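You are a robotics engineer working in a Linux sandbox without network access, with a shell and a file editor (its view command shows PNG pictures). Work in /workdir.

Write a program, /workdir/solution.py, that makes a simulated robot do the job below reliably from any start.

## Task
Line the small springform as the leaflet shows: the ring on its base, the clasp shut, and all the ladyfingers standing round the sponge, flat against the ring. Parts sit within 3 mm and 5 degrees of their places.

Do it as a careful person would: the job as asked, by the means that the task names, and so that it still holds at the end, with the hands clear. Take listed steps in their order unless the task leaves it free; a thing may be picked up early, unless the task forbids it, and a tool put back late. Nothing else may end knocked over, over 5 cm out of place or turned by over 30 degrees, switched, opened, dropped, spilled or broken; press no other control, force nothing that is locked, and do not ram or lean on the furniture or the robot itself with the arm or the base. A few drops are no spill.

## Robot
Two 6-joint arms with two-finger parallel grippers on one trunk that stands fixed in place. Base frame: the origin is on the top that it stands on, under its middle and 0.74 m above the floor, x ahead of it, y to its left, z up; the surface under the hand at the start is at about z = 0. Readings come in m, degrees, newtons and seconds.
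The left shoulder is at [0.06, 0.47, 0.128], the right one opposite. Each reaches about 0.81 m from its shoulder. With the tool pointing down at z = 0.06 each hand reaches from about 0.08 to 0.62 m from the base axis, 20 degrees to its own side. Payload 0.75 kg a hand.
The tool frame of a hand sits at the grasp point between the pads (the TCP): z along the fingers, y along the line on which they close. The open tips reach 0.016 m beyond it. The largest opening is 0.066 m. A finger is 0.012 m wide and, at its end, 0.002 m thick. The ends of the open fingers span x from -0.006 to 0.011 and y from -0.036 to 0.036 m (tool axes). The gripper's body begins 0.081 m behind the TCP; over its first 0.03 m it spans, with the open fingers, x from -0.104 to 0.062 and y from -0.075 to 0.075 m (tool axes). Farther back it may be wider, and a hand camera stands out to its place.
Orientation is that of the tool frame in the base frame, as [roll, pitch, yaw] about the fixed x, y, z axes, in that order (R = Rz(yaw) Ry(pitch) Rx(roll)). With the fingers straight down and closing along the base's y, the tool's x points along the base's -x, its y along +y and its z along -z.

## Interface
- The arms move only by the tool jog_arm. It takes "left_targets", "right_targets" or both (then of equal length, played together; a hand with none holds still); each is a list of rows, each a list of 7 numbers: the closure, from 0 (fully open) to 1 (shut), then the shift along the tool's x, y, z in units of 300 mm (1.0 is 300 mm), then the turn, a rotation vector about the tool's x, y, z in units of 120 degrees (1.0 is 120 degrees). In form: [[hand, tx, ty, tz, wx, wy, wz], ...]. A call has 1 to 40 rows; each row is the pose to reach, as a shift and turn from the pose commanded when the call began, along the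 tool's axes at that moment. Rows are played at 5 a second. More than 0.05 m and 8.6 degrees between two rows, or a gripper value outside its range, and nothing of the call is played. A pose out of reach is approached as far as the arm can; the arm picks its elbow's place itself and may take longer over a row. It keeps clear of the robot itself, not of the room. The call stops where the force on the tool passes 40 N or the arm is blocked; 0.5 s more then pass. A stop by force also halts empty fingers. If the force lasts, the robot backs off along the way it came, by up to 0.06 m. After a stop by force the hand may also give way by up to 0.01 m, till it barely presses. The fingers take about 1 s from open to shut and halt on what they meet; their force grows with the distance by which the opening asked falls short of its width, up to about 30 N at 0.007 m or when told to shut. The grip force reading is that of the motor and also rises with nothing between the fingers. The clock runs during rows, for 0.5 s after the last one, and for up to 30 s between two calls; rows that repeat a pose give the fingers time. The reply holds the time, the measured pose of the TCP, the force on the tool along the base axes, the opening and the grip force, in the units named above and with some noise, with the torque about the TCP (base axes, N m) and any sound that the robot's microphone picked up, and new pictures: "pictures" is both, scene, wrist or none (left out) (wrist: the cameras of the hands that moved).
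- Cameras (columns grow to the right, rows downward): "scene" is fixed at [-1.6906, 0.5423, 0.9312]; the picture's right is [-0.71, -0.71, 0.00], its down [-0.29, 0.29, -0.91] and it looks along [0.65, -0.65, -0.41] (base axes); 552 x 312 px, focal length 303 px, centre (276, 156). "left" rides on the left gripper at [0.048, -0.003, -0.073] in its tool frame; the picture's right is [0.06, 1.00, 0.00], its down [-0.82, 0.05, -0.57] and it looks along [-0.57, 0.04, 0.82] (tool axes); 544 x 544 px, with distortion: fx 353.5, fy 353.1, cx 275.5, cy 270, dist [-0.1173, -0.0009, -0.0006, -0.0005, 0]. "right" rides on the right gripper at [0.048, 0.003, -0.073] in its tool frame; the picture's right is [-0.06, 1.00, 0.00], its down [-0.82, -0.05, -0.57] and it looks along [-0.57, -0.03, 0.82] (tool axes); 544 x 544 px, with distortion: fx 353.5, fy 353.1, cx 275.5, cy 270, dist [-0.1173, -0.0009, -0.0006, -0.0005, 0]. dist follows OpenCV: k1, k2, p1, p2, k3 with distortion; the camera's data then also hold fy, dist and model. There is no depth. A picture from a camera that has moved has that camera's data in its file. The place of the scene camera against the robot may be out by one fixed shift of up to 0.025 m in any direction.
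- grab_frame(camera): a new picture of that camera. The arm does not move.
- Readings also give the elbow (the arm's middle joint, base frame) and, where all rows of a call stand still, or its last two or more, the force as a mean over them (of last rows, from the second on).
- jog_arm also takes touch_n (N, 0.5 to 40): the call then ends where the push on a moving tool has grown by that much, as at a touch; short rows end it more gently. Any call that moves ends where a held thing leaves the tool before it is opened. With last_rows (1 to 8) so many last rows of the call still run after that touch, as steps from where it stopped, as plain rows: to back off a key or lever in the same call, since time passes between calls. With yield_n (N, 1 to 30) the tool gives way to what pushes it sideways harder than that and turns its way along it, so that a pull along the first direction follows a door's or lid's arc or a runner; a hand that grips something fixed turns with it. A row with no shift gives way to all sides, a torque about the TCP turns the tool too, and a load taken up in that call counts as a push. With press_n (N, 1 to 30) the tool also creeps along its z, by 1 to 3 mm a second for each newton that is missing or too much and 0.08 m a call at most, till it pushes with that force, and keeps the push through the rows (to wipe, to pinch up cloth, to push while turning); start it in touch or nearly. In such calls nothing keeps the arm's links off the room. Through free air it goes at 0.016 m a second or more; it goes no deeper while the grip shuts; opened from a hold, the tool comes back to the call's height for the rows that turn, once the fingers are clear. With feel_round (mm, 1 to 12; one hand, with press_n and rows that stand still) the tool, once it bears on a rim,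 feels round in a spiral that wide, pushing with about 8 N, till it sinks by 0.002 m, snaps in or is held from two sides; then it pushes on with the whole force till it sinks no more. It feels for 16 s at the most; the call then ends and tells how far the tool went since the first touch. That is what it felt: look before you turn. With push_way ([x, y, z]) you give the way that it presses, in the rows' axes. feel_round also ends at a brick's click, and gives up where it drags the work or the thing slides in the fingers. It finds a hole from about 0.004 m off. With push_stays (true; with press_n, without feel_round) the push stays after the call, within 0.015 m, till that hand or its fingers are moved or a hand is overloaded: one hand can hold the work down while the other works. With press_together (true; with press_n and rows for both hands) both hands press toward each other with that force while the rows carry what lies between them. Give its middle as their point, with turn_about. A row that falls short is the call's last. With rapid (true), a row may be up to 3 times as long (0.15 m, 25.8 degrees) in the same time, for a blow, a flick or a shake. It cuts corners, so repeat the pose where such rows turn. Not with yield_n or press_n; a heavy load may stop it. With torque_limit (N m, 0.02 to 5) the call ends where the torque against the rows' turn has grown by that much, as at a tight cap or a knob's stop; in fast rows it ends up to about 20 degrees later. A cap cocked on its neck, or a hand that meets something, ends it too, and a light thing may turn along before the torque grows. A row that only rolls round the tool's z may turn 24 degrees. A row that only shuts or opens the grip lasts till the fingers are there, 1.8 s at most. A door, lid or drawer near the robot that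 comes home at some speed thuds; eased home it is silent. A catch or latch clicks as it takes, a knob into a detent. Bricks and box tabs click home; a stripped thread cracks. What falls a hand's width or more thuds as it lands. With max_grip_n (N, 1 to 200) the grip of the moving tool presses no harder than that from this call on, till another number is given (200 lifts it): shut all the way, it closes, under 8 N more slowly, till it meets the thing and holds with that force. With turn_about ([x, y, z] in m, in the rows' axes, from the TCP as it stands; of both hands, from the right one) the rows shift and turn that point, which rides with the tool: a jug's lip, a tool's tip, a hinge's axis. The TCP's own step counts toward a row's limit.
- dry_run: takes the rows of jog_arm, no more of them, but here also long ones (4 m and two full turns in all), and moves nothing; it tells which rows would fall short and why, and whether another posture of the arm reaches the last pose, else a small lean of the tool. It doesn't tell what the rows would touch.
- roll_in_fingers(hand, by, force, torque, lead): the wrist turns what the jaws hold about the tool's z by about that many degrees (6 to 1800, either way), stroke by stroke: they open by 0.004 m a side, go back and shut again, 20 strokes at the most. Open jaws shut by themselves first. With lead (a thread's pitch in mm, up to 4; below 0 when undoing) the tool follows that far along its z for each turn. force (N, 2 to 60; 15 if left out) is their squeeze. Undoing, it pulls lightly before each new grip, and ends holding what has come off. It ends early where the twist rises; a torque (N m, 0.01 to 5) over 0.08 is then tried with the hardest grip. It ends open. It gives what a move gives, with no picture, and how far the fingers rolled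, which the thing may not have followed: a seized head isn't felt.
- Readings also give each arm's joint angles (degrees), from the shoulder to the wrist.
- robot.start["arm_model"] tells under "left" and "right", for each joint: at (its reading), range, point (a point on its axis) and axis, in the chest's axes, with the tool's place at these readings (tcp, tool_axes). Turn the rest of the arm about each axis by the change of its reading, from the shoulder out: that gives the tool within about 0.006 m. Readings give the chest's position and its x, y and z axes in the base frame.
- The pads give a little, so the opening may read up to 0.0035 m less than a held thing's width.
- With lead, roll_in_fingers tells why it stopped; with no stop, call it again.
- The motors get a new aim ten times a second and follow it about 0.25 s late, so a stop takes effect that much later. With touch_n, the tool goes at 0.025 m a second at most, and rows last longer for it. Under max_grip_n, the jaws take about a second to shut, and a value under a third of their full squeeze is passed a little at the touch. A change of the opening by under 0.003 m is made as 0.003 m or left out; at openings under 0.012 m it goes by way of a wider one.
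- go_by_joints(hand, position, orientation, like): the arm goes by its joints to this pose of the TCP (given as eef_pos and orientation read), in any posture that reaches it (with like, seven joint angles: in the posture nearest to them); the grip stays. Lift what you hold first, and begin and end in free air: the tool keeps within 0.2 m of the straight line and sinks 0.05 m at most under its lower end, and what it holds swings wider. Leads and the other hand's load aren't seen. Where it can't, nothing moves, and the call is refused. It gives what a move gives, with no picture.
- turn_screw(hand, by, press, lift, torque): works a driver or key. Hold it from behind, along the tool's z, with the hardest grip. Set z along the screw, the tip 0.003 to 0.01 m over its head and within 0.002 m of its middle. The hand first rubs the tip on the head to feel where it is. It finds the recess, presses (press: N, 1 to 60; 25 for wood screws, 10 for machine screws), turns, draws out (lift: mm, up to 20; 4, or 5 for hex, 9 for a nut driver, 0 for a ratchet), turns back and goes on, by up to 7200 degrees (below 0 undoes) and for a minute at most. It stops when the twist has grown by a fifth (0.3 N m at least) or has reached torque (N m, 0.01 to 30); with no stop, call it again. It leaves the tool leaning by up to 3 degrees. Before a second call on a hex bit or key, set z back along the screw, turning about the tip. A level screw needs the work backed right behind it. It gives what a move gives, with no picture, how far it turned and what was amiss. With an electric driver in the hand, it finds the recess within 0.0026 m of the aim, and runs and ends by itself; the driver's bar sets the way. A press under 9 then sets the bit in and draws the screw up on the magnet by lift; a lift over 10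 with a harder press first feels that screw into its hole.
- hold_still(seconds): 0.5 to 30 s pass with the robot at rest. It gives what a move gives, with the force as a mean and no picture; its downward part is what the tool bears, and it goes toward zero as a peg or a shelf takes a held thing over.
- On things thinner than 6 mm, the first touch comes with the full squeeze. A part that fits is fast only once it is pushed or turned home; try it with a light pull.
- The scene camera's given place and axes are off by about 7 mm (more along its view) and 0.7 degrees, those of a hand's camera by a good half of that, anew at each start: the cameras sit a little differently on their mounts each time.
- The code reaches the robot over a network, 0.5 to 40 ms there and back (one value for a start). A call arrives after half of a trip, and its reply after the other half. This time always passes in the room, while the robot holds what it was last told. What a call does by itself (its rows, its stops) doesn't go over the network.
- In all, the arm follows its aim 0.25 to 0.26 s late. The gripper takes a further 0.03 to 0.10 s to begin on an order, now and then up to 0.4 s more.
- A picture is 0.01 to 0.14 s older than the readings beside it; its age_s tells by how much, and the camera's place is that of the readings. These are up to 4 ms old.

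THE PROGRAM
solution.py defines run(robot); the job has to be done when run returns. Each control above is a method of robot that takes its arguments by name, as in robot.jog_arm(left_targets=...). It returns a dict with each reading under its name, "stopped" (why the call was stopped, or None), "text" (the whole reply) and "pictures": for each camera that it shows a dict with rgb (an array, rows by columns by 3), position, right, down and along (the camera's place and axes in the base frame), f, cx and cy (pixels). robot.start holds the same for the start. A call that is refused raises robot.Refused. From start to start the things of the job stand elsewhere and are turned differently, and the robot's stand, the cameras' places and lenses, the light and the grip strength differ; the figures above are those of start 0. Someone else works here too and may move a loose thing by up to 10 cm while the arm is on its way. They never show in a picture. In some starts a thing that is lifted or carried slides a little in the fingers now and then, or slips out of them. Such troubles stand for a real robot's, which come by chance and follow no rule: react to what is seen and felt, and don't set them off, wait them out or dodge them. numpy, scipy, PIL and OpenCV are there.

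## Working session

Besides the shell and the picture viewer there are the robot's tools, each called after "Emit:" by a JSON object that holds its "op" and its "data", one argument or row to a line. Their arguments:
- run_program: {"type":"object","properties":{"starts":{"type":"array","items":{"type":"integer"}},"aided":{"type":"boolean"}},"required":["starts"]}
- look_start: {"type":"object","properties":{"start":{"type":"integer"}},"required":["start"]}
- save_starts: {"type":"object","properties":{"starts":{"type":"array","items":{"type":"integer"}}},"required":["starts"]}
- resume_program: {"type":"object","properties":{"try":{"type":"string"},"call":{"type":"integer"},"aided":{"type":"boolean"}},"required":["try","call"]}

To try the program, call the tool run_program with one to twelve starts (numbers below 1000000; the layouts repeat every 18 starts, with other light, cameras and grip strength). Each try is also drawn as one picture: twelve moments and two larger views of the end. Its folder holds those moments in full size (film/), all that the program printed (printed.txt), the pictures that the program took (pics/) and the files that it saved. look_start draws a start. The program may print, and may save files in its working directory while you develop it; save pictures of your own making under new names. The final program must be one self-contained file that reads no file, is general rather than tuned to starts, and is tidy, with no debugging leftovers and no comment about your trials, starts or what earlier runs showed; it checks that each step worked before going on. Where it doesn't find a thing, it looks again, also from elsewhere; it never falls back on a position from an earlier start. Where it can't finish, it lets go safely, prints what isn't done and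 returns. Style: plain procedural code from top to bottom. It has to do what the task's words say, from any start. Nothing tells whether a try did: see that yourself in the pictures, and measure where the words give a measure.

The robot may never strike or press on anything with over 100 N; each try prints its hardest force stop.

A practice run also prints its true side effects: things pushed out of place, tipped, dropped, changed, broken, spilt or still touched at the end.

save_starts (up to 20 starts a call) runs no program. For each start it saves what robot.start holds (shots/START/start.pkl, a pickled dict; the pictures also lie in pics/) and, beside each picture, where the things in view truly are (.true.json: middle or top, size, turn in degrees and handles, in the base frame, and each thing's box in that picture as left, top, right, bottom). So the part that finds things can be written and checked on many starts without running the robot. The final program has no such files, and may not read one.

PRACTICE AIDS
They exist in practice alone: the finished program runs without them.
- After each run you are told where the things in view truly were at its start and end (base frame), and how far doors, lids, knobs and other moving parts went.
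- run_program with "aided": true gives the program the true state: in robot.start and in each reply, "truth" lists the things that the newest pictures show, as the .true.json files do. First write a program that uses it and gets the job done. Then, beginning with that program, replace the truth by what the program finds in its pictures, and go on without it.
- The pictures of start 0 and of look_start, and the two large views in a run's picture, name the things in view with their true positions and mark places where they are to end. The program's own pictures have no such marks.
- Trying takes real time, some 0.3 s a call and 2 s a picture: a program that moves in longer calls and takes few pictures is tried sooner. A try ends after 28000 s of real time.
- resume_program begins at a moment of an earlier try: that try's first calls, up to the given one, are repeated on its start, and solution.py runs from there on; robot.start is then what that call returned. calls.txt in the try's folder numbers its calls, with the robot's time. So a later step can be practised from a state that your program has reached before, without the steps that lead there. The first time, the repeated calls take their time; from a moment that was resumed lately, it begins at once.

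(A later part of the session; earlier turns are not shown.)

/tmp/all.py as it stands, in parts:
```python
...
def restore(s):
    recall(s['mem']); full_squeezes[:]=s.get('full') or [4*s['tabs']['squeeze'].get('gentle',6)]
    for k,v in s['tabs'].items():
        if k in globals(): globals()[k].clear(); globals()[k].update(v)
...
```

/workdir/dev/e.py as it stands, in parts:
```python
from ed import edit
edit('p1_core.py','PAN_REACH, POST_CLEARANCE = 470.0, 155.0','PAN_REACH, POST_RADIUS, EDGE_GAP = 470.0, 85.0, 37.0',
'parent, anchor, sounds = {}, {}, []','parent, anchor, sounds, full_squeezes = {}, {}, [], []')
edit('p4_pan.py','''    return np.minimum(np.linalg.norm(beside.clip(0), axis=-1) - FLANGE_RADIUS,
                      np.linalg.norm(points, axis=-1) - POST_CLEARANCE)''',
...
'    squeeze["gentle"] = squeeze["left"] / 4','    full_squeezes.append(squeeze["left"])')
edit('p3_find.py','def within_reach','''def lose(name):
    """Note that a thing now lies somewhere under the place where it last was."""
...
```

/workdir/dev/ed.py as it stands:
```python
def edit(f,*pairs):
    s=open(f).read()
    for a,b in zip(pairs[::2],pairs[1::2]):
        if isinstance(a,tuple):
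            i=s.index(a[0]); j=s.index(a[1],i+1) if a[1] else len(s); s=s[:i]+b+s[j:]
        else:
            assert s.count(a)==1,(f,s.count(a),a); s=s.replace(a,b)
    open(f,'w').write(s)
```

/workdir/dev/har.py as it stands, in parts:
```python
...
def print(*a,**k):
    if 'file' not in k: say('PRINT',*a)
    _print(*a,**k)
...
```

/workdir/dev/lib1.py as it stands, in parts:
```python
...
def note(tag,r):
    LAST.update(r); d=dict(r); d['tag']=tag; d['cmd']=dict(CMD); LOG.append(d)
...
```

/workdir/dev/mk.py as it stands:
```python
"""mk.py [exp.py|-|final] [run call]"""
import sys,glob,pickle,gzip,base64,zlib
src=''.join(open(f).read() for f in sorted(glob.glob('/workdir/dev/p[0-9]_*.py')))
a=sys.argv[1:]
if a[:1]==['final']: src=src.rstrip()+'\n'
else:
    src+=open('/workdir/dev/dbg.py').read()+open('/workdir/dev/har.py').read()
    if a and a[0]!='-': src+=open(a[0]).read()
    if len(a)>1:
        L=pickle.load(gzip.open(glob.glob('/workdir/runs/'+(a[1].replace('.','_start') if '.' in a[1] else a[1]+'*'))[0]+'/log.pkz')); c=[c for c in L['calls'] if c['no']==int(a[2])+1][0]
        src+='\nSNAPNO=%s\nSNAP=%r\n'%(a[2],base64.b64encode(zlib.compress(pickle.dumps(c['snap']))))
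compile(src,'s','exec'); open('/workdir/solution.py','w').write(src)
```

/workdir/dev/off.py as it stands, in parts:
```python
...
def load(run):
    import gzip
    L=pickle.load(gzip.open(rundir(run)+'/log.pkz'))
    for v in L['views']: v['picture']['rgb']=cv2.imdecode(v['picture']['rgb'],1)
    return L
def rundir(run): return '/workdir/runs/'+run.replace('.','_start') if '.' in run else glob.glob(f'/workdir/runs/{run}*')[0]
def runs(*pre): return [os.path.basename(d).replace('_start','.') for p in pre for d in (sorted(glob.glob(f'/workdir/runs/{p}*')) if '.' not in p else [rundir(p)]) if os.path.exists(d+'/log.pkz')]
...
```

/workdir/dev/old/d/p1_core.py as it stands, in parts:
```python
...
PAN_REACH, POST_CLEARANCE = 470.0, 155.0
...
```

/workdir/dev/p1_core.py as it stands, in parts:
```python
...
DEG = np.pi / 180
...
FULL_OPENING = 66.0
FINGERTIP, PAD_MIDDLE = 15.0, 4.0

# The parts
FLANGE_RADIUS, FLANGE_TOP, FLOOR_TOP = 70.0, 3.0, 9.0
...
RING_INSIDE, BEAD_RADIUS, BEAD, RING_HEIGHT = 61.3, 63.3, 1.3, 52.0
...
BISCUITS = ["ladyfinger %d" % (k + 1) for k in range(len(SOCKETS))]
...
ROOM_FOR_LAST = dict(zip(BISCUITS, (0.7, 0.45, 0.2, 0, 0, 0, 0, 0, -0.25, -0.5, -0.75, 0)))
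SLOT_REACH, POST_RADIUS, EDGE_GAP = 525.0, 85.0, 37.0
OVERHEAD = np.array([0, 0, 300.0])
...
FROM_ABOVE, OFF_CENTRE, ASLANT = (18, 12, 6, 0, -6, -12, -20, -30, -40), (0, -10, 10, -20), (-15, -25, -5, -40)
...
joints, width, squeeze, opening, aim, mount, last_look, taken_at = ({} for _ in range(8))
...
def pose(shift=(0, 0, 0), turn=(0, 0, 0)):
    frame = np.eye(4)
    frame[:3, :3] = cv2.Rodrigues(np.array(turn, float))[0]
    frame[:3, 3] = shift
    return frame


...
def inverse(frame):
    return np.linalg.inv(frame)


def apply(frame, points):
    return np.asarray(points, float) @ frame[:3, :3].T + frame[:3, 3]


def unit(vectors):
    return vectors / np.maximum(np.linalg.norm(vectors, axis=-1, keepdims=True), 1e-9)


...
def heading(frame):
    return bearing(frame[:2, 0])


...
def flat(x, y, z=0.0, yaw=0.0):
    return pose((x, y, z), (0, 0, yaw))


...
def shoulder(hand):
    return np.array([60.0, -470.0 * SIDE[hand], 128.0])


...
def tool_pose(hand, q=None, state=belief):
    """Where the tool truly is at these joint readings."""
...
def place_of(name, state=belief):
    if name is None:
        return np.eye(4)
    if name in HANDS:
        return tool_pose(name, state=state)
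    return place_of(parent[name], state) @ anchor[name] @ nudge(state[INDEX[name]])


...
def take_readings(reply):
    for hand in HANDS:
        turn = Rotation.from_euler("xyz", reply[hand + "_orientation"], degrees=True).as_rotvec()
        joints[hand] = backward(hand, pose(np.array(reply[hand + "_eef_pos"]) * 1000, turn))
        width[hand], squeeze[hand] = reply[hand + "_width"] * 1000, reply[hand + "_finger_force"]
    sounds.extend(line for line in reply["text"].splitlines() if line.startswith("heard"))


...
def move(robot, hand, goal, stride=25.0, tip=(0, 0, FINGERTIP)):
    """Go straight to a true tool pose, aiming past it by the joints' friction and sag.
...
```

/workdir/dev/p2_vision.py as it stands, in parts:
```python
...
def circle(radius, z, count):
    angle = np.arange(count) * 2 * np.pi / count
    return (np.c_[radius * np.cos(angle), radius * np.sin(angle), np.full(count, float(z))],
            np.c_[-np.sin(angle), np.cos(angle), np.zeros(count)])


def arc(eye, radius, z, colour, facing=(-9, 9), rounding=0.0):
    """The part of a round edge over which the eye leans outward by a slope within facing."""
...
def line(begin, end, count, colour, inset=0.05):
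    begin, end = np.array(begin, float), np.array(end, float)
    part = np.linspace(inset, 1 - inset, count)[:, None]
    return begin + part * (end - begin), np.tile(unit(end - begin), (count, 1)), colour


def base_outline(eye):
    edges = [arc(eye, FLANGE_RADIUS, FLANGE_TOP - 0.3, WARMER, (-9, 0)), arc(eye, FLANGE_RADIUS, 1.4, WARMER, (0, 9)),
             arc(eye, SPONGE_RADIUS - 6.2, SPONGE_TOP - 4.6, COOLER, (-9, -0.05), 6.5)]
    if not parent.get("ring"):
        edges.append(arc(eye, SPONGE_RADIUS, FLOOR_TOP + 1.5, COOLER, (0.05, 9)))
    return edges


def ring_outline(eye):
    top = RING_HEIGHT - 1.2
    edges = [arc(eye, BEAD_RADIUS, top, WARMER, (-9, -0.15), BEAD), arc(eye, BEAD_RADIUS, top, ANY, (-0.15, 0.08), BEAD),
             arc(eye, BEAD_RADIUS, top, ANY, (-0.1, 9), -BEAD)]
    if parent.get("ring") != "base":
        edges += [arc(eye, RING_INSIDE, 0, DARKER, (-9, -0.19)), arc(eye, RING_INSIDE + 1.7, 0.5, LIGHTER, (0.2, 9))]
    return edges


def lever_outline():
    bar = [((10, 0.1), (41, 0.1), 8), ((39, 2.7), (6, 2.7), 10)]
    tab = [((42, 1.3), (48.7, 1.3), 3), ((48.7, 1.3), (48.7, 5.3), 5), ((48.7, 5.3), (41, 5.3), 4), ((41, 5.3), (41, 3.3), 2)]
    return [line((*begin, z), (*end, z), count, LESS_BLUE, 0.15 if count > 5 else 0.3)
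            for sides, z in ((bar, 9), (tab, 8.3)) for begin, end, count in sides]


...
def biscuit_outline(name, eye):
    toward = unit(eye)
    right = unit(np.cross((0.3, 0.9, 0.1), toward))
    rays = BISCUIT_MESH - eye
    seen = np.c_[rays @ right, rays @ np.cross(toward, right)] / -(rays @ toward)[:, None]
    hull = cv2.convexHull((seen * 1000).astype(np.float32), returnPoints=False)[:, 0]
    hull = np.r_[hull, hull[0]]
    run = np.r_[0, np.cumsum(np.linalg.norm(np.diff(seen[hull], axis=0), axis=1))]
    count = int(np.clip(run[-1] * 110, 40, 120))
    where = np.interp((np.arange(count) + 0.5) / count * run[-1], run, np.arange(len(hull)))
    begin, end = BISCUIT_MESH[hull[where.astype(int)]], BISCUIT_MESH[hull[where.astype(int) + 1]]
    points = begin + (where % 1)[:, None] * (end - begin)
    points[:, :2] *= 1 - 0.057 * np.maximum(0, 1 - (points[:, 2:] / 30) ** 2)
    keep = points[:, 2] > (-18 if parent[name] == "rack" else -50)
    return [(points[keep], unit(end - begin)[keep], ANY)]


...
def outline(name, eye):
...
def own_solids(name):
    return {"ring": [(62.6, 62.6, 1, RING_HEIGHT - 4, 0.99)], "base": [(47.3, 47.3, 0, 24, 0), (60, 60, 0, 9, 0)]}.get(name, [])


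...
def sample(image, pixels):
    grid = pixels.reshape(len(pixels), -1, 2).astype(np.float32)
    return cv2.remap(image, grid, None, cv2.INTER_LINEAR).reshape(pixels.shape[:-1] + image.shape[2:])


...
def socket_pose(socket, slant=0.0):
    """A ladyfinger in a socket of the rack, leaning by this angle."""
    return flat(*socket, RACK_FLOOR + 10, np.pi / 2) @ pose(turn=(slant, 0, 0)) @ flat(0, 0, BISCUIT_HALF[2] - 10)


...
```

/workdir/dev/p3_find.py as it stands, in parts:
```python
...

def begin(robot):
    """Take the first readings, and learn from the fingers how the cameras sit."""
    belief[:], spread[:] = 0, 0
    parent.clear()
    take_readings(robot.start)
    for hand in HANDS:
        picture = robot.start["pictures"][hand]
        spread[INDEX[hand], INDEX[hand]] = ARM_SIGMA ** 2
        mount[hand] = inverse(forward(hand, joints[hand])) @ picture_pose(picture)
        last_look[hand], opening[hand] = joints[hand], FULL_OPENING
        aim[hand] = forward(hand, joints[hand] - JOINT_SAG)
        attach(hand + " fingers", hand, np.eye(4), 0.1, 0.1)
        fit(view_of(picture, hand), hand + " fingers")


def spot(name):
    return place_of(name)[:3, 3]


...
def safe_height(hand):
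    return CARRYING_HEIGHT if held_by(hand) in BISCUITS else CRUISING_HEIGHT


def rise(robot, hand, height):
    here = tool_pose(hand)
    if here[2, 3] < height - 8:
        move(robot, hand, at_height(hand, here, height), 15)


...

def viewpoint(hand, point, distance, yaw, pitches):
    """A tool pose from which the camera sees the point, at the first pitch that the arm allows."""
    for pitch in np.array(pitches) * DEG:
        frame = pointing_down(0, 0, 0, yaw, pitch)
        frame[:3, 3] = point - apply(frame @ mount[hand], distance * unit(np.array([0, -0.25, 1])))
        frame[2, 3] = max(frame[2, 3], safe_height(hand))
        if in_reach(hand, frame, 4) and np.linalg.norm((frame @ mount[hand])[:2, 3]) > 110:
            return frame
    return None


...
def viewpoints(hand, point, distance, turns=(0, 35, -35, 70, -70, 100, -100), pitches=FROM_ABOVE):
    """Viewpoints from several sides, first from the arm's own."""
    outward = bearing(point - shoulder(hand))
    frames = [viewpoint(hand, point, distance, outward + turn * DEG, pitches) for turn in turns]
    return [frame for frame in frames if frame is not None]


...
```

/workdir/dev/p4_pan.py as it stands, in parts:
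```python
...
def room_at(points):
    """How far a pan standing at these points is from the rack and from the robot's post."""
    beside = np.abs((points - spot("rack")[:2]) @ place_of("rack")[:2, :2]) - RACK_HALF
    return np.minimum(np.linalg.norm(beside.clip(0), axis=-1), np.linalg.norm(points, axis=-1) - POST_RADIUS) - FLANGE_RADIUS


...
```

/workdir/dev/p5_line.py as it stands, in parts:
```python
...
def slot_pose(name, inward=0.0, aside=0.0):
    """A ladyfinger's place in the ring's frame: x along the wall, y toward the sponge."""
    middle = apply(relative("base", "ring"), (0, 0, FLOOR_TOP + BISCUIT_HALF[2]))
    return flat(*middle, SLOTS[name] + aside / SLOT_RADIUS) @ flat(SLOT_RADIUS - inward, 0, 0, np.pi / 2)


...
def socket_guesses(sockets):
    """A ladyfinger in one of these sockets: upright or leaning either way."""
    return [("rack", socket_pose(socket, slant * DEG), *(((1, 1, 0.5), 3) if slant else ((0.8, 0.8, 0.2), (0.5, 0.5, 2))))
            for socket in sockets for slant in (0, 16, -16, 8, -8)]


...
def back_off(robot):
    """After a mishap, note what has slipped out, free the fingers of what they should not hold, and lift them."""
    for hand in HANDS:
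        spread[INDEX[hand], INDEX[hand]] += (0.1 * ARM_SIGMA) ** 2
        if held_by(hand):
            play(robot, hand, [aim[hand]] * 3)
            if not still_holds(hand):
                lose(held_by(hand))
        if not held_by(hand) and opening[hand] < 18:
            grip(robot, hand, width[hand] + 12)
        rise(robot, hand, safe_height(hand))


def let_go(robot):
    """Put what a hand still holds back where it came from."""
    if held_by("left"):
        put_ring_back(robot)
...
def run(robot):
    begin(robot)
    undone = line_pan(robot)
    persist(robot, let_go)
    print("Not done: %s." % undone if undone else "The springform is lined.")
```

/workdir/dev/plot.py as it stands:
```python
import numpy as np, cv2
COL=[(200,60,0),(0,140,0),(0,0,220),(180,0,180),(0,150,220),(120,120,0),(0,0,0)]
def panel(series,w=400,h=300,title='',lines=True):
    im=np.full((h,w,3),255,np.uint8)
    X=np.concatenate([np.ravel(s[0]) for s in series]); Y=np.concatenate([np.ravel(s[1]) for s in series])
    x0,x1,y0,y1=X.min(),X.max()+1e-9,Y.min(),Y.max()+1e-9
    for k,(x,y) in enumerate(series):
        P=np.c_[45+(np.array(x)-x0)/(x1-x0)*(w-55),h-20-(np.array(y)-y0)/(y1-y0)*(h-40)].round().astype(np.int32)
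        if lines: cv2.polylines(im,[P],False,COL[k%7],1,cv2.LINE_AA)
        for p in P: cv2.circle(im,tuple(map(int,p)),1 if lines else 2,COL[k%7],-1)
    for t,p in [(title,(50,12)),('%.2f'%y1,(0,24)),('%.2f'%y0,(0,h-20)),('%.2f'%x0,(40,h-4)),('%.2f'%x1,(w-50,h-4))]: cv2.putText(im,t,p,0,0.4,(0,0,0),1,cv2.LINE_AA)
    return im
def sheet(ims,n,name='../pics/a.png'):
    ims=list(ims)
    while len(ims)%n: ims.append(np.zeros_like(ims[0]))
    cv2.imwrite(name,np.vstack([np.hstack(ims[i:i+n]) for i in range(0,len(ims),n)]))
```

```bash
cd /workdir/dev && grep -E "^\[c(39[0-6]) " ../runs/041_start64/say.txt | grep -vE "FAIL|unseen|fit (base|rack|ladyfinger [1-9] )" | cut -c1-170; python3 - <<'EOF'
import pickle,gzip,numpy as np
L=pickle.load(gzip.open('/workdir/runs/041_start64/log.pkz'))
for c in L['calls']:
    if c['no'] in (382,383,384,394,395,396,397,474,475) and 'r' in c and 'time' in c['r'] and 'right_eef_pos' in c['r']:
        r=c['r']; print(c['no'],r['right_eef_pos'],r['right_orientation'],r['right_joint angles'],r['right_elbow'],r['right_width'])
EOF
```

```text
[c390 v130 t476] grip right (12.0,) {} w 12.2 f 0.0 F [0.9, -5.4, -4.0]
[c391 v130 t477] move right [105.8 -58.  204.9] yaw 83 err [0.5 1.4 1.3] [ 0.5 -0.1  0. ] F [-0.3, -12.6, -4.8] w 65.9
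[c393 v131 t481] move right [145.4 -97.2 178.7] yaw 143 err [-0.9 -0.9  3.4] [ 0.6 -0.1  0.1] F [0.4, 9.4, 1.7] w 65.9
[c395 v132 t485] !! None ["right hand out of reach, approached as far as the arm can: row 16 (row 16: the arm would meet the robot's body; short by 0.01 m and 9.0 degrees
[c395 v132 t485] move right [  3.2 -88.1 151.2] yaw 13 err [23.8 -3.3  5.2] [-9.5  1.8 22. ] F [1.3, -1.5, 1.0] w 65.9
[c395 v132 t485] PRINT Trouble: the right arm was stopped: out of reach
[c396 v132 t486] !! None ["right hand out of reach, approached as far as the arm can: row 1 (row 1: the arm would meet the robot's body; short by 0.01 m and 6.0 degrees)"
[c396 v132 t486] move right [105.8 -58.  204.9] yaw 83 err [-73.2 -27.8 -48.5] [ 24.7 -23.8 -44. ] F [1.2, -1.1, 1.4] w 65.9
[c396 v132 t486] PRINT Trouble: the right arm was stopped: out of reach
382 [0.3608, -0.2161, 0.1789] [-179.8, 2.9, -170.9] [41.0, 5.6, 0.0, 92.5, -1.7, 79.5, 32.2] [0.1269, -0.4121, 0.4212] 0.0093
384 [0.0943, -0.0518, 0.171] [-178.9, -0.5, -99.9] [85.8, 12.7, 0.0, 84.3, -1.1, 83.6, 5.8] [0.0689, -0.3459, 0.408] 0.0093
395 [0.0085, -0.08, 0.1569] [-174.9, 17.7, -141.0] [106.7, 6.1, 0.0, 98.1, -19.0, 74.7, 73.4] [0.0341, -0.3829, 0.4201] 0.0659
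396 [0.0085, -0.0801, 0.1568] [-174.8, 17.8, -141.0] [106.7, 6.1, 0.0, 98.1, -19.0, 74.7, 73.4] [0.0341, -0.3829, 0.4201] 0.0659
397 [0.0085, -0.0802, 0.1567] [-174.8, 17.7, -141.0] [106.7, 6.1, 0.0, 98.1, -19.0, 74.7, 73.4] [0.0341, -0.3829, 0.4201] 0.0659
474 [0.0095, -0.0803, 0.1579] [-174.7, 17.5, -140.0] [106.5, 5.9, 0.0, 98.1, -18.8, 74.7, 72.1] [0.034, -0.384, 0.4202] 0.0659
475 [0.0098, -0.0806, 0.1574] [-174.6, 17.5, -140.2] [106.5, 6.0, 0.0, 98.1, -18.9, 74.8, 72.3] [0.034, -0.3829, 0.4201] 0.0659
```

View /workdir/runs/041_start64/film.png

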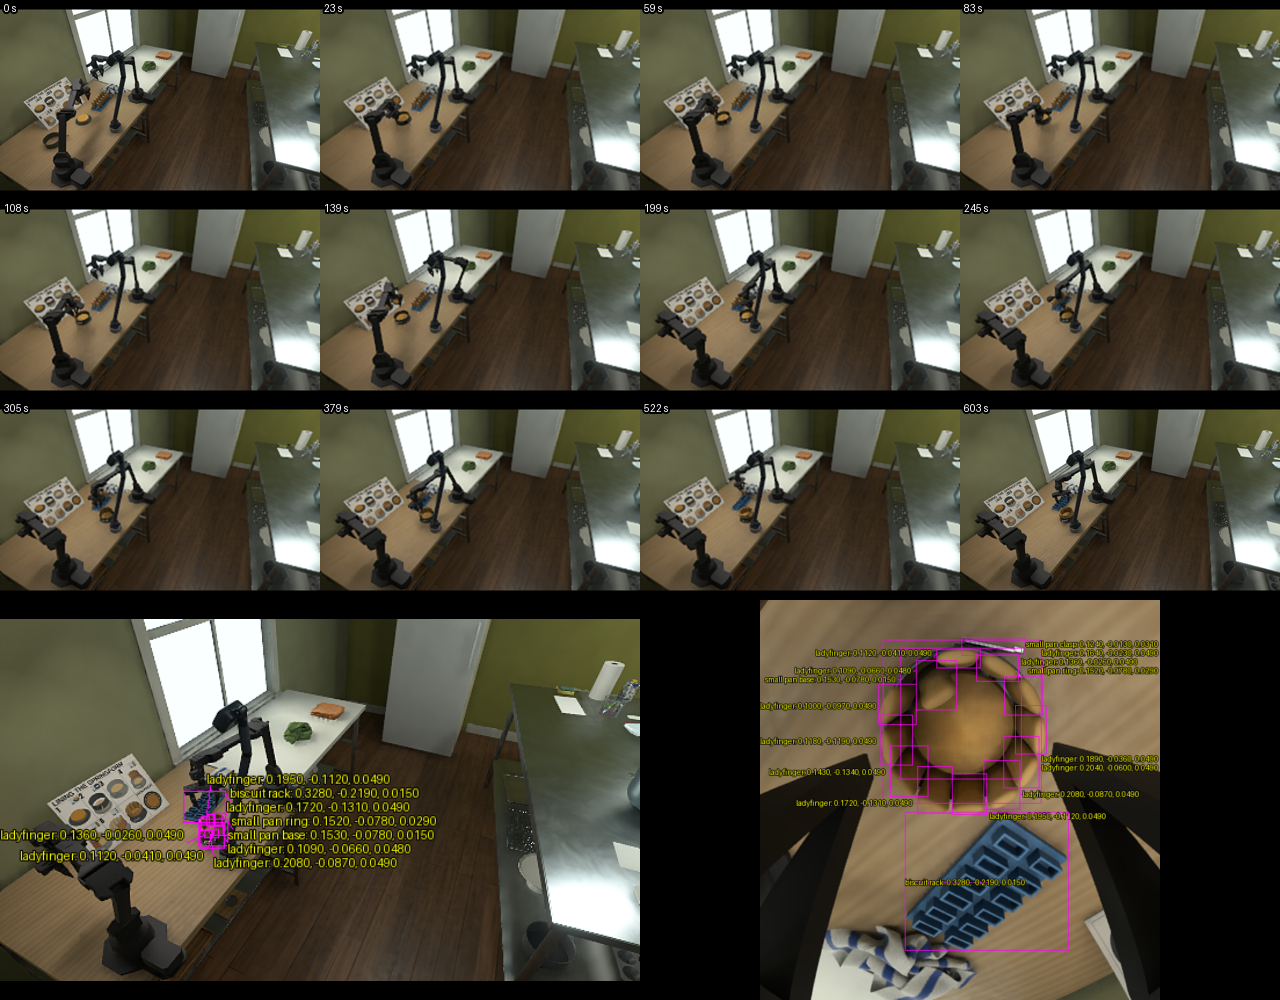

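```bash
cd /workdir/dev && cat > /tmp/t1.py <<'EOF'
exec(open('/workdir/dev/off.py').read())
import gzip
B=np.array([(x,y,z) for x,y in ((-104,0),(62,0),(0,75),(0,-75),(-104,75),(-104,-75),(62,75),(62,-75)) for z in (-95,)],float)
rows=[]
for run in runs('022.7','034','035','036','037','041'):
    L=pickle.load(gzip.open(rundir(run)+'/log.pkz')); best=None
    for c in L['calls']:
        if c['n']!='jog_arm' or 'r' not in c: continue
        h='left' if 'left_targets' in c['k'] else 'right'; r=c['r']
        bad="robot's body" in r['text']
        if bad:
            F=pose(np.array(r[h+'_eef_pos'])*1e3,Rotation.from_euler('xyz',r[h+'_orientation'],degrees=True).as_rotvec()); Fs=[F]
        else:
            A=c['snap']['tabs']['aim'][h]; Fs=[A@pose(np.array(t[1:4])*300,np.array(t[4:])*120*DEG) for t in c['k'][h+'_targets']]
        for F in Fs:
            z=apply(F,(0,0,-95))[2]; p=apply(inverse(F),(0,0,z)); rows.append((p[0],p[1],z,bad,h=='left'))
            if bad and c['no'] in (38,395,474): print(run,c['no'],h,'post in tool',p.round(0),'z',z.round())
R=np.array(rows); np.save('/tmp/post.npy',R)
im=np.full((500,500,3),255,np.uint8)
cv2.rectangle(im,(250-104,250-75),(250+62,250+75),(0,160,0))
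for x,y,z,b,l in sorted(R.tolist(),key=lambda r:r[3]): cv2.circle(im,(int(250+x),int(250+y)),3 if b else 1,(0,0,255) if b else (255,0,0) if l else (0,0,0),-1)
cv2.imwrite('/workdir/pics/a.png',im)
d=np.hypot(R[:,0],R[:,1]); print(np.sort(d[R[:,3]==0])[[0,3,10,30,100,300]])
EOF
python3 /tmp/t1.py
```

```text
Traceback (most recent call last):
  File "/tmp/t1.py", line 1, in <module>
    exec(open('/workdir/dev/off.py').read())
    ~~~~^^^^^^^^^^^^^^^^^^^^^^^^^^^^^^^^^^^^
  File "<string>", line 6, in <module>
ModuleNotFoundError: No module named 'plot'
```

```bash
cd /workdir/dev && PYTHONPATH=. python3 /tmp/t1.py
```

```text
Traceback (most recent call last):
  File "/tmp/t1.py", line 1, in <module>
    exec(open('/workdir/dev/off.py').read())
    ~~~~^^^^^^^^^^^^^^^^^^^^^^^^^^^^^^^^^^^^
  File "<string>", line 4, in <module>
  File "/tmp/all.py", line 10, in <module>
    import cv2
ModuleNotFoundError: No module named 'cv2'
```

```bash
cd /workdir/dev && cp /tmp/t1.py t_post.py && python3 t_post.py
```

```text
022.7 38 left post in tool [381. 123. -89.] z 170.0
041.64 395 right post in tool [-69.  61. -78.] z 247.0
041.64 474 right post in tool [-69.  61. -79.] z 248.0
[ 83.55  84.97  88.19  96.   103.11 112.21]
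```

View /workdir/pics/a.png

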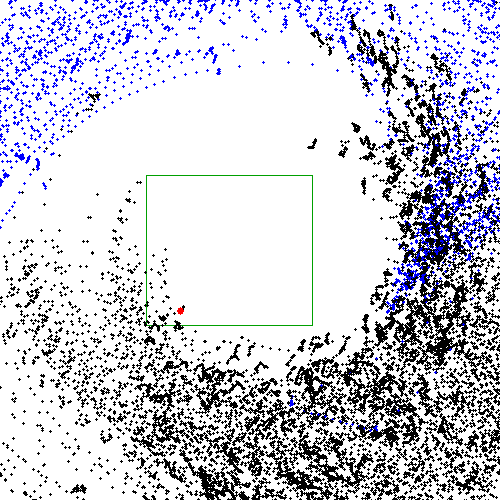

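```bash
cd /workdir/dev && cat > t_post.py <<'EOF'
exec(open('/workdir/dev/off.py').read())
import gzip
rows=[]
for run in runs('034','035','036','037','041'):
    L=pickle.load(gzip.open(rundir(run)+'/log.pkz'))
    for c in L['calls']:
        if c['n']!='jog_arm' or 'r' not in c: continue
        h='left' if 'left_targets' in c['k'] else 'right'; r=c['r']
        A=c['snap']['tabs']['aim'][h]; Fs=[A@pose(np.array(t[1:4])*300,np.array(t[4:])*120*DEG) for t in c['k'][h+'_targets']]
        P=np.array([apply(F,(-20,0,-95)) for F in Fs]); d=np.hypot(P[:,0],P[:,1])
        rows.append((d.min().round(),d[-1].round(),run,c['no'],len(L['calls']),h,P[d.argmin()].round(),round(r[h+'_width']*1e3),"body" in r['text']))
rows.sort(key=lambda r:r[0])
for r in [r for r in rows if not r[-1]][:14]+[r for r in rows if r[-1]][:2]+[r for r in rows if r[7]<60][:6]: print(*r)
EOF
python3 t_post.py; python3 - <<'EOF'
import json,numpy as np,cv2
j=json.load(open('/workdir/start0/pics/000_scene.json')); im=cv2.resize(cv2.imread('/workdir/start0/pics/000_scene.png'),None,fx=5,fy=5,interpolation=cv2.INTER_CUBIC)
print({k:v for k,v in j.items() if k in('position','f','cx','cy')})
for z in range(0,500,50):
    p=np.array([0,0,z/1e3])-j['position']; u=j['cx']+j['f']*(p@j['right'])/(p@j['along']); v=j['cy']+j['f']*(p@j['down'])/(p@j['along']); cv2.circle(im,(int(u*5+2),int(v*5+2)),3,(0,0,255),-1)
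cv2.imwrite('/workdir/pics/a.png',(255*(im[350:1150,750:1550]/255)**.6).astype(np.uint8))
EOF
```

```text
70.0 70.0 035.46 118 565 right [ 66. -23. 254.] 66 False
71.0 71.0 034.54 113 389 right [ 63. -34. 253.] 66 False
74.0 127.0 034.54 115 389 right [ 68. -29. 254.] 66 False
74.0 173.0 041.64 480 486 right [ 16. -72. 263.] 66 False
78.0 78.0 034.54 112 389 right [ 72. -30. 256.] 66 False
78.0 78.0 035.46 117 565 right [ 75. -20. 257.] 66 False
81.0 329.0 035.46 120 565 right [ 77. -25. 254.] 26 False
82.0 82.0 034.53 95 376 right [ 74. -37. 259.] 66 False
89.0 89.0 041.64 391 486 right [ 89.   1. 290.] 66 False
89.0 461.0 041.64 400 486 right [ 18. -87. 257.] 26 False
89.0 89.0 041.64 470 486 right [ 89.   1. 291.] 66 False
90.0 90.0 034.53 94 376 right [ 83. -34. 262.] 66 False
90.0 90.0 035.46 469 565 right [ 80. -42. 203.] 9 False
90.0 90.0 035.46 471 565 right [ 79. -42. 185.] 9 False
53.0 92.0 041.64 396 486 right [ 36. -39. 274.] 66 True
53.0 92.0 041.64 397 486 right [ 36. -39. 274.] 66 True
81.0 329.0 035.46 120 565 right [ 77. -25. 254.] 26 False
89.0 461.0 041.64 400 486 right [ 18. -87. 257.] 26 False
90.0 90.0 035.46 469 565 right [ 80. -42. 203.] 9 False
90.0 90.0 035.46 471 565 right [ 79. -42. 185.] 9 False
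91.0 93.0 035.46 473 565 right [ 81. -41. 183.] 9 False
92.0 332.0 034.53 97 376 right [ 84. -37. 257.] 26 False
{'position': [-1.6906, 0.5423, 0.9312], 'f': 302.8, 'cx': 276.0, 'cy': 156.0}
```

View /workdir/pics/a.png

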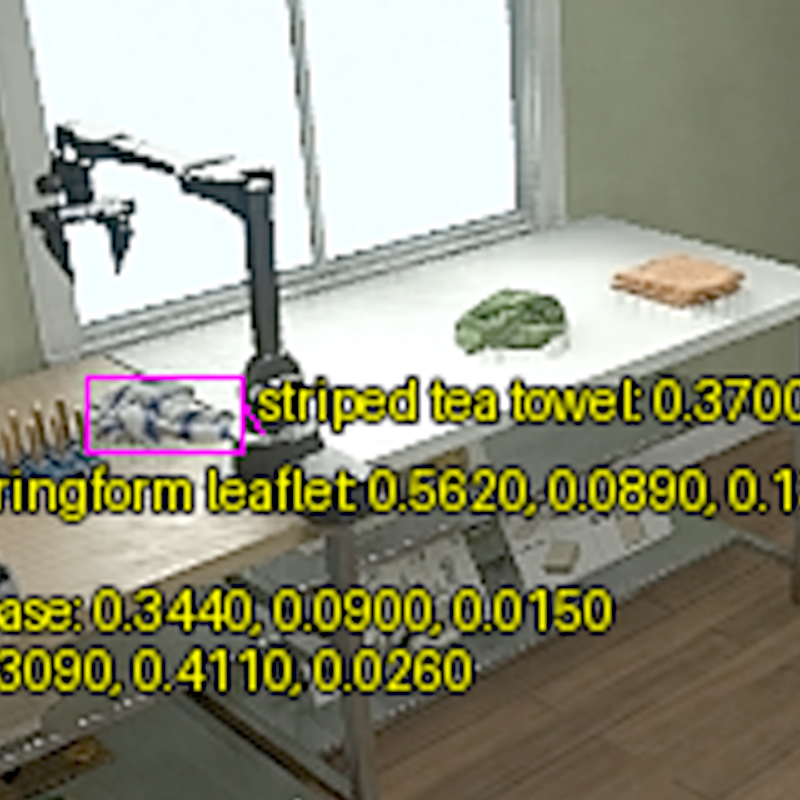

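```bash
cd /workdir/dev && cat > /tmp/e1.py <<'EOF'
exec(open('/workdir/dev/ed.py').read())
edit('p3_find.py','''def viewpoint(hand, point''','''def near_post(hand, tool):
    """Whether the gripper's body or its camera comes close to the robot's post."""
    parts = apply(tool, [GRIPPER_MIDDLE, mount[hand][:3, 3]])
    return np.linalg.norm(parts[:, :2], axis=1).min() < POST_CLEARANCE


def viewpoint(hand, point''',
'np.linalg.norm((frame @ mount[hand])[:2, 3]) > 110:','not near_post(hand, frame):')
edit('p1_core.py','FINGERTIP, PAD_MIDDLE = 15.0, 4.0\n','FINGERTIP, PAD_MIDDLE, GRIPPER_MIDDLE = 15.0, 4.0, (-20.0, 0.0, -95.0)\nPOST_RADIUS, POST_CLEARANCE = 85.0, 108.0\n',
'SLOT_REACH, POST_RADIUS, EDGE_GAP = 525.0, 85.0, 37.0','SLOT_REACH, EDGE_GAP = 525.0, 37.0')
edit('p5_line.py','''        rise(robot, hand, safe_height(hand))


def let_go''','''        rise(robot, hand, safe_height(hand))
        if near_post(hand, tool_pose(hand)):
            move(robot, hand, flat(*(60 * unit((shoulder(hand) - spot(hand))[:2]))) @ tool_pose(hand))


def let_go''')
EOF
python3 /tmp/e1.py && cat > t_vp.py <<'EOF'
exec(open('/workdir/dev/off.py').read())
import gzip
for run in runs('034','035','036','041'):
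    L=pickle.load(gzip.open(rundir(run)+'/log.pkz'))
    restore(L['calls'][-1]['snap'])
    if 'base' not in parent or 'rack' not in parent: continue
    a=viewpoints("right", spot("base") + (0, 0, 50), 230, (80, -20, -120), OFF_CENTRE)
    b=viewpoints('right', apply(place_of("ring"), (0, -25, 30)), 220)
    f=[]
    for n in BISCUITS:
        below=(place_of('ring')@slot_pose(n))[:3,3]*(1,1,0)
        f.append(len(viewpoints("right", below, 290)[:1] + viewpoints("right", below, 270, (60, -70, 20, -25), OFF_CENTRE)[:2]))
    print(run,spot('base')[:2].round(),len(a),len(b),min(f),end=' | ')
EOF
python3 t_vp.py
```

```text
034.47 [159. -94.] 3 7 3 | 034.48 [182. -62.] 3 7 3 | 034.49 [169. -90.] 3 7 3 | 034.50 [181. -68.] 3 7 3 | 034.51 [183. -57.] 3 7 3 | 034.52 [213. -73.] 3 7 3 | 034.53 [167. -80.] 3 7 3 | 034.54 [157. -81.] 3 7 3 | 035.43 [181. -73.] 3 7 3 | 035.44 [186. -76.] 3 7 3 | 035.45 [189. -27.] 3 7 3 | 035.46 [162. -76.] 3 7 3 | 036.56 [178. -65.] 3 7 3 | 036.57 [163. -76.] 3 7 3 | 036.58 [195. -80.] 3 7 3 | 041.64 [159. -77.] 3 7 3 | 041.65 [153. -92.] 3 7 3 | 041.66 [179. -62.] 3 7 3 | 041.67 [160. -90.] 3 7 3 | 
```

```bash
cd /workdir/dev && python3 mk.py final && cat > lint.py <<'EOF'
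import ast,re,builtins
s=open('/workdir/solution.py').read(); t=ast.parse(s)
defs=[n.name for n in t.body if isinstance(n,(ast.FunctionDef,ast.ClassDef))]
for n in t.body:
    if isinstance(n,ast.Assign): defs+=[x.id for g in n.targets for x in ast.walk(g) if isinstance(x,ast.Name)]
used={n.id for n in ast.walk(t) if isinstance(n,ast.Name) and isinstance(n.ctx,ast.Load)}
print('unused',[d for d in defs if d not in used],'dups',[d for d in set(defs) if defs.count(d)>1])
for f in t.body:
    if isinstance(f,ast.FunctionDef):
        st={n.id for n in ast.walk(f) if isinstance(n,ast.Name) and isinstance(n.ctx,ast.Store)}|{a.arg for a in ast.walk(f) if isinstance(a,ast.arg)}|{h.name for h in ast.walk(f) if isinstance(h,ast.ExceptHandler)}
        ld={n.id for n in ast.walk(f) if isinstance(n,ast.Name) and isinstance(n.ctx,ast.Load)}
        u=st-ld-{'_'}; m=ld-st-set(defs)-set(dir(builtins))-{'np','cv2','Rotation'}; sh=st&set(defs)
        if u or m or sh: print(f.name,'unused',u,'missing',m,'shadows',sh)
L=s.split('\n'); print(len(L),'lines; long:',[(i+1,len(l)) for i,l in enumerate(L) if len(l)>120])
EOF
python3 lint.py
```

```text
unused [] dups []
take_readings unused set() missing set() shadows {'line'}
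path_to unused set() missing set() shadows {'begin'}
line unused set() missing set() shadows {'begin'}
lever_outline unused set() missing set() shadows {'begin'}
rack_outline unused set() missing set() shadows {'begin'}
sockets_outline unused set() missing set() shadows {'begin'}
biscuit_outline unused set() missing set() shadows {'begin', 'run'}
blocked unused set() missing set() shadows {'rise'}
fit unused set() missing set() shadows {'miss'}
search unused {'score'} missing set() shadows {'rise'}
find_lever unused set() missing set() shadows {'rise'}
1615 lines; long: [(373, 121), (382, 126), (473, 128), (686, 121), (740, 121), (1106, 125), (1225, 122)]
```

```bash
cd /workdir/dev && cat > /tmp/e1.py <<'EOF'
exec(open('/workdir/dev/ed.py').read())
import re
edit('p1_core.py','sounds.extend(line for line in reply["text"].splitlines() if line.startswith("heard"))','sounds.extend(note for note in reply["text"].splitlines() if note.startswith("heard"))')
edit('p3_find.py','def begin(robot):','def wake_up(robot):')
edit('p5_line.py','    begin(robot)\n','    wake_up(robot)\n',
'''    return [("rack", socket_pose(socket, slant * DEG), *(((1, 1, 0.5), 3) if slant else ((0.8, 0.8, 0.2), (0.5, 0.5, 2))))
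''','''    upright, leaning = ((0.8, 0.8, 0.2), (0.5, 0.5, 2)), ((1, 1, 0.5), 3)
    return [("rack", socket_pose(socket, slant * DEG), *(leaning if slant else upright))
''')
edit('p2_vision.py','''WARMER, (-9, 0)), arc(eye, FLANGE_RADIUS, 1.4''','''WARMER, (-9, 0)),
             arc(eye, FLANGE_RADIUS, 1.4''',
'''(-9, -0.15), BEAD), arc(eye''','''(-9, -0.15), BEAD),
             arc(eye''',
'''((48.7, 1.3), (48.7, 5.3), 5), ((48.7, 5.3)''','''((48.7, 1.3), (48.7, 5.3), 5),
           ((48.7, 5.3)''',
'''    return {"ring": [(62.6, 62.6, 1, RING_HEIGHT - 4, 0.99)], "base": [(47.3, 47.3, 0, 24, 0), (60, 60, 0, 9, 0)]}.get(name, [])''',
'''    """The tubes by which a thing hides its own outline."""
    return {"ring": [(62.6, 62.6, 1, RING_HEIGHT - 4, 0.99)],
            "base": [(47.3, 47.3, 0, 24, 0), (60, 60, 0, FLOOR_TOP, 0)]}.get(name, [])''',
'''    run = np.r_[0, np.cumsum(np.linalg.norm(np.diff(seen[hull], axis=0), axis=1))]
    count = int(np.clip(run[-1] * 110, 40, 120))
    where = np.interp((np.arange(count) + 0.5) / count * run[-1], run, np.arange(len(hull)))''',
'''    way = np.r_[0, np.cumsum(np.linalg.norm(np.diff(seen[hull], axis=0), axis=1))]
    count = int(np.clip(way[-1] * 110, 40, 120))
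    where = np.interp((np.arange(count) + 0.5) / count * way[-1], way, np.arange(len(hull)))''')
s=open('p2_vision.py').read()
def ren(fn,a,b):
    global s
    i=s.index('def %s('%fn); j=s.index('\n\n\n',i); s=s[:i]+re.sub(r'\b%s\b'%a,b,s[i:j])+s[j:]
ren('blocked','rise','climb'); ren('fit','miss','left_over'); ren('search','rise','slope'); ren('find_lever','rise','step')
open('p2_vision.py','w').write(s)
edit('p4_pan.py','''    return np.minimum(np.linalg.norm(beside.clip(0), axis=-1), np.linalg.norm(points, axis=-1) - POST_RADIUS) - FLANGE_RADIUS''',
'''    to_post = np.linalg.norm(points, axis=-1) - POST_RADIUS
    return np.minimum(np.linalg.norm(beside.clip(0), axis=-1), to_post) - FLANGE_RADIUS''')
EOF
python3 /tmp/e1.py && python3 mk.py final && python3 lint.py && awk 'length>120{print FILENAME": "$0}' p[1-5]*.py
```

```text
unused ['run'] dups []
search unused {'score'} missing set() shadows set()
1622 lines; long: [(691, 122), (745, 121)]
p2_vision.py:         slope = np.dstack(np.gradient(shade)[::-1]) * cv2.erode(sample(view["clear"], pixels), np.ones((5, 5)))[..., None]
p2_vision.py:     yaws = np.arange(-177, 0, 3) * DEG if name == "rack" else [heading(place_of(name)) if name in parent else -np.pi / 2]
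```

```bash
cd /workdir/dev && cat > /tmp/e1.py <<'EOF'
exec(open('/workdir/dev/ed.py').read())
edit('p2_vision.py','''        slope = np.dstack(np.gradient(shade)[::-1]) * cv2.erode(sample(view["clear"], pixels), np.ones((5, 5)))[..., None]
''','''        clear = cv2.erode(sample(view["clear"], pixels), np.ones((5, 5)))
        slope = np.dstack(np.gradient(shade)[::-1]) * clear[..., None]
''','''    yaws = np.arange(-177, 0, 3) * DEG if name == "rack" else [heading(place_of(name)) if name in parent else -np.pi / 2]
''','''    yaw = heading(place_of(name)) if name in parent else -np.pi / 2
    yaws = np.arange(-177, 0, 3) * DEG if name == "rack" else [yaw]
''')
EOF
python3 /tmp/e1.py && python3 mk.py final && python3 lint.py && mkdir -p old/g && cp p[1-5]*.py old/g/
```

```text
unused ['run'] dups []
search unused {'score'} missing set() shadows set()
1624 lines; long: []
```

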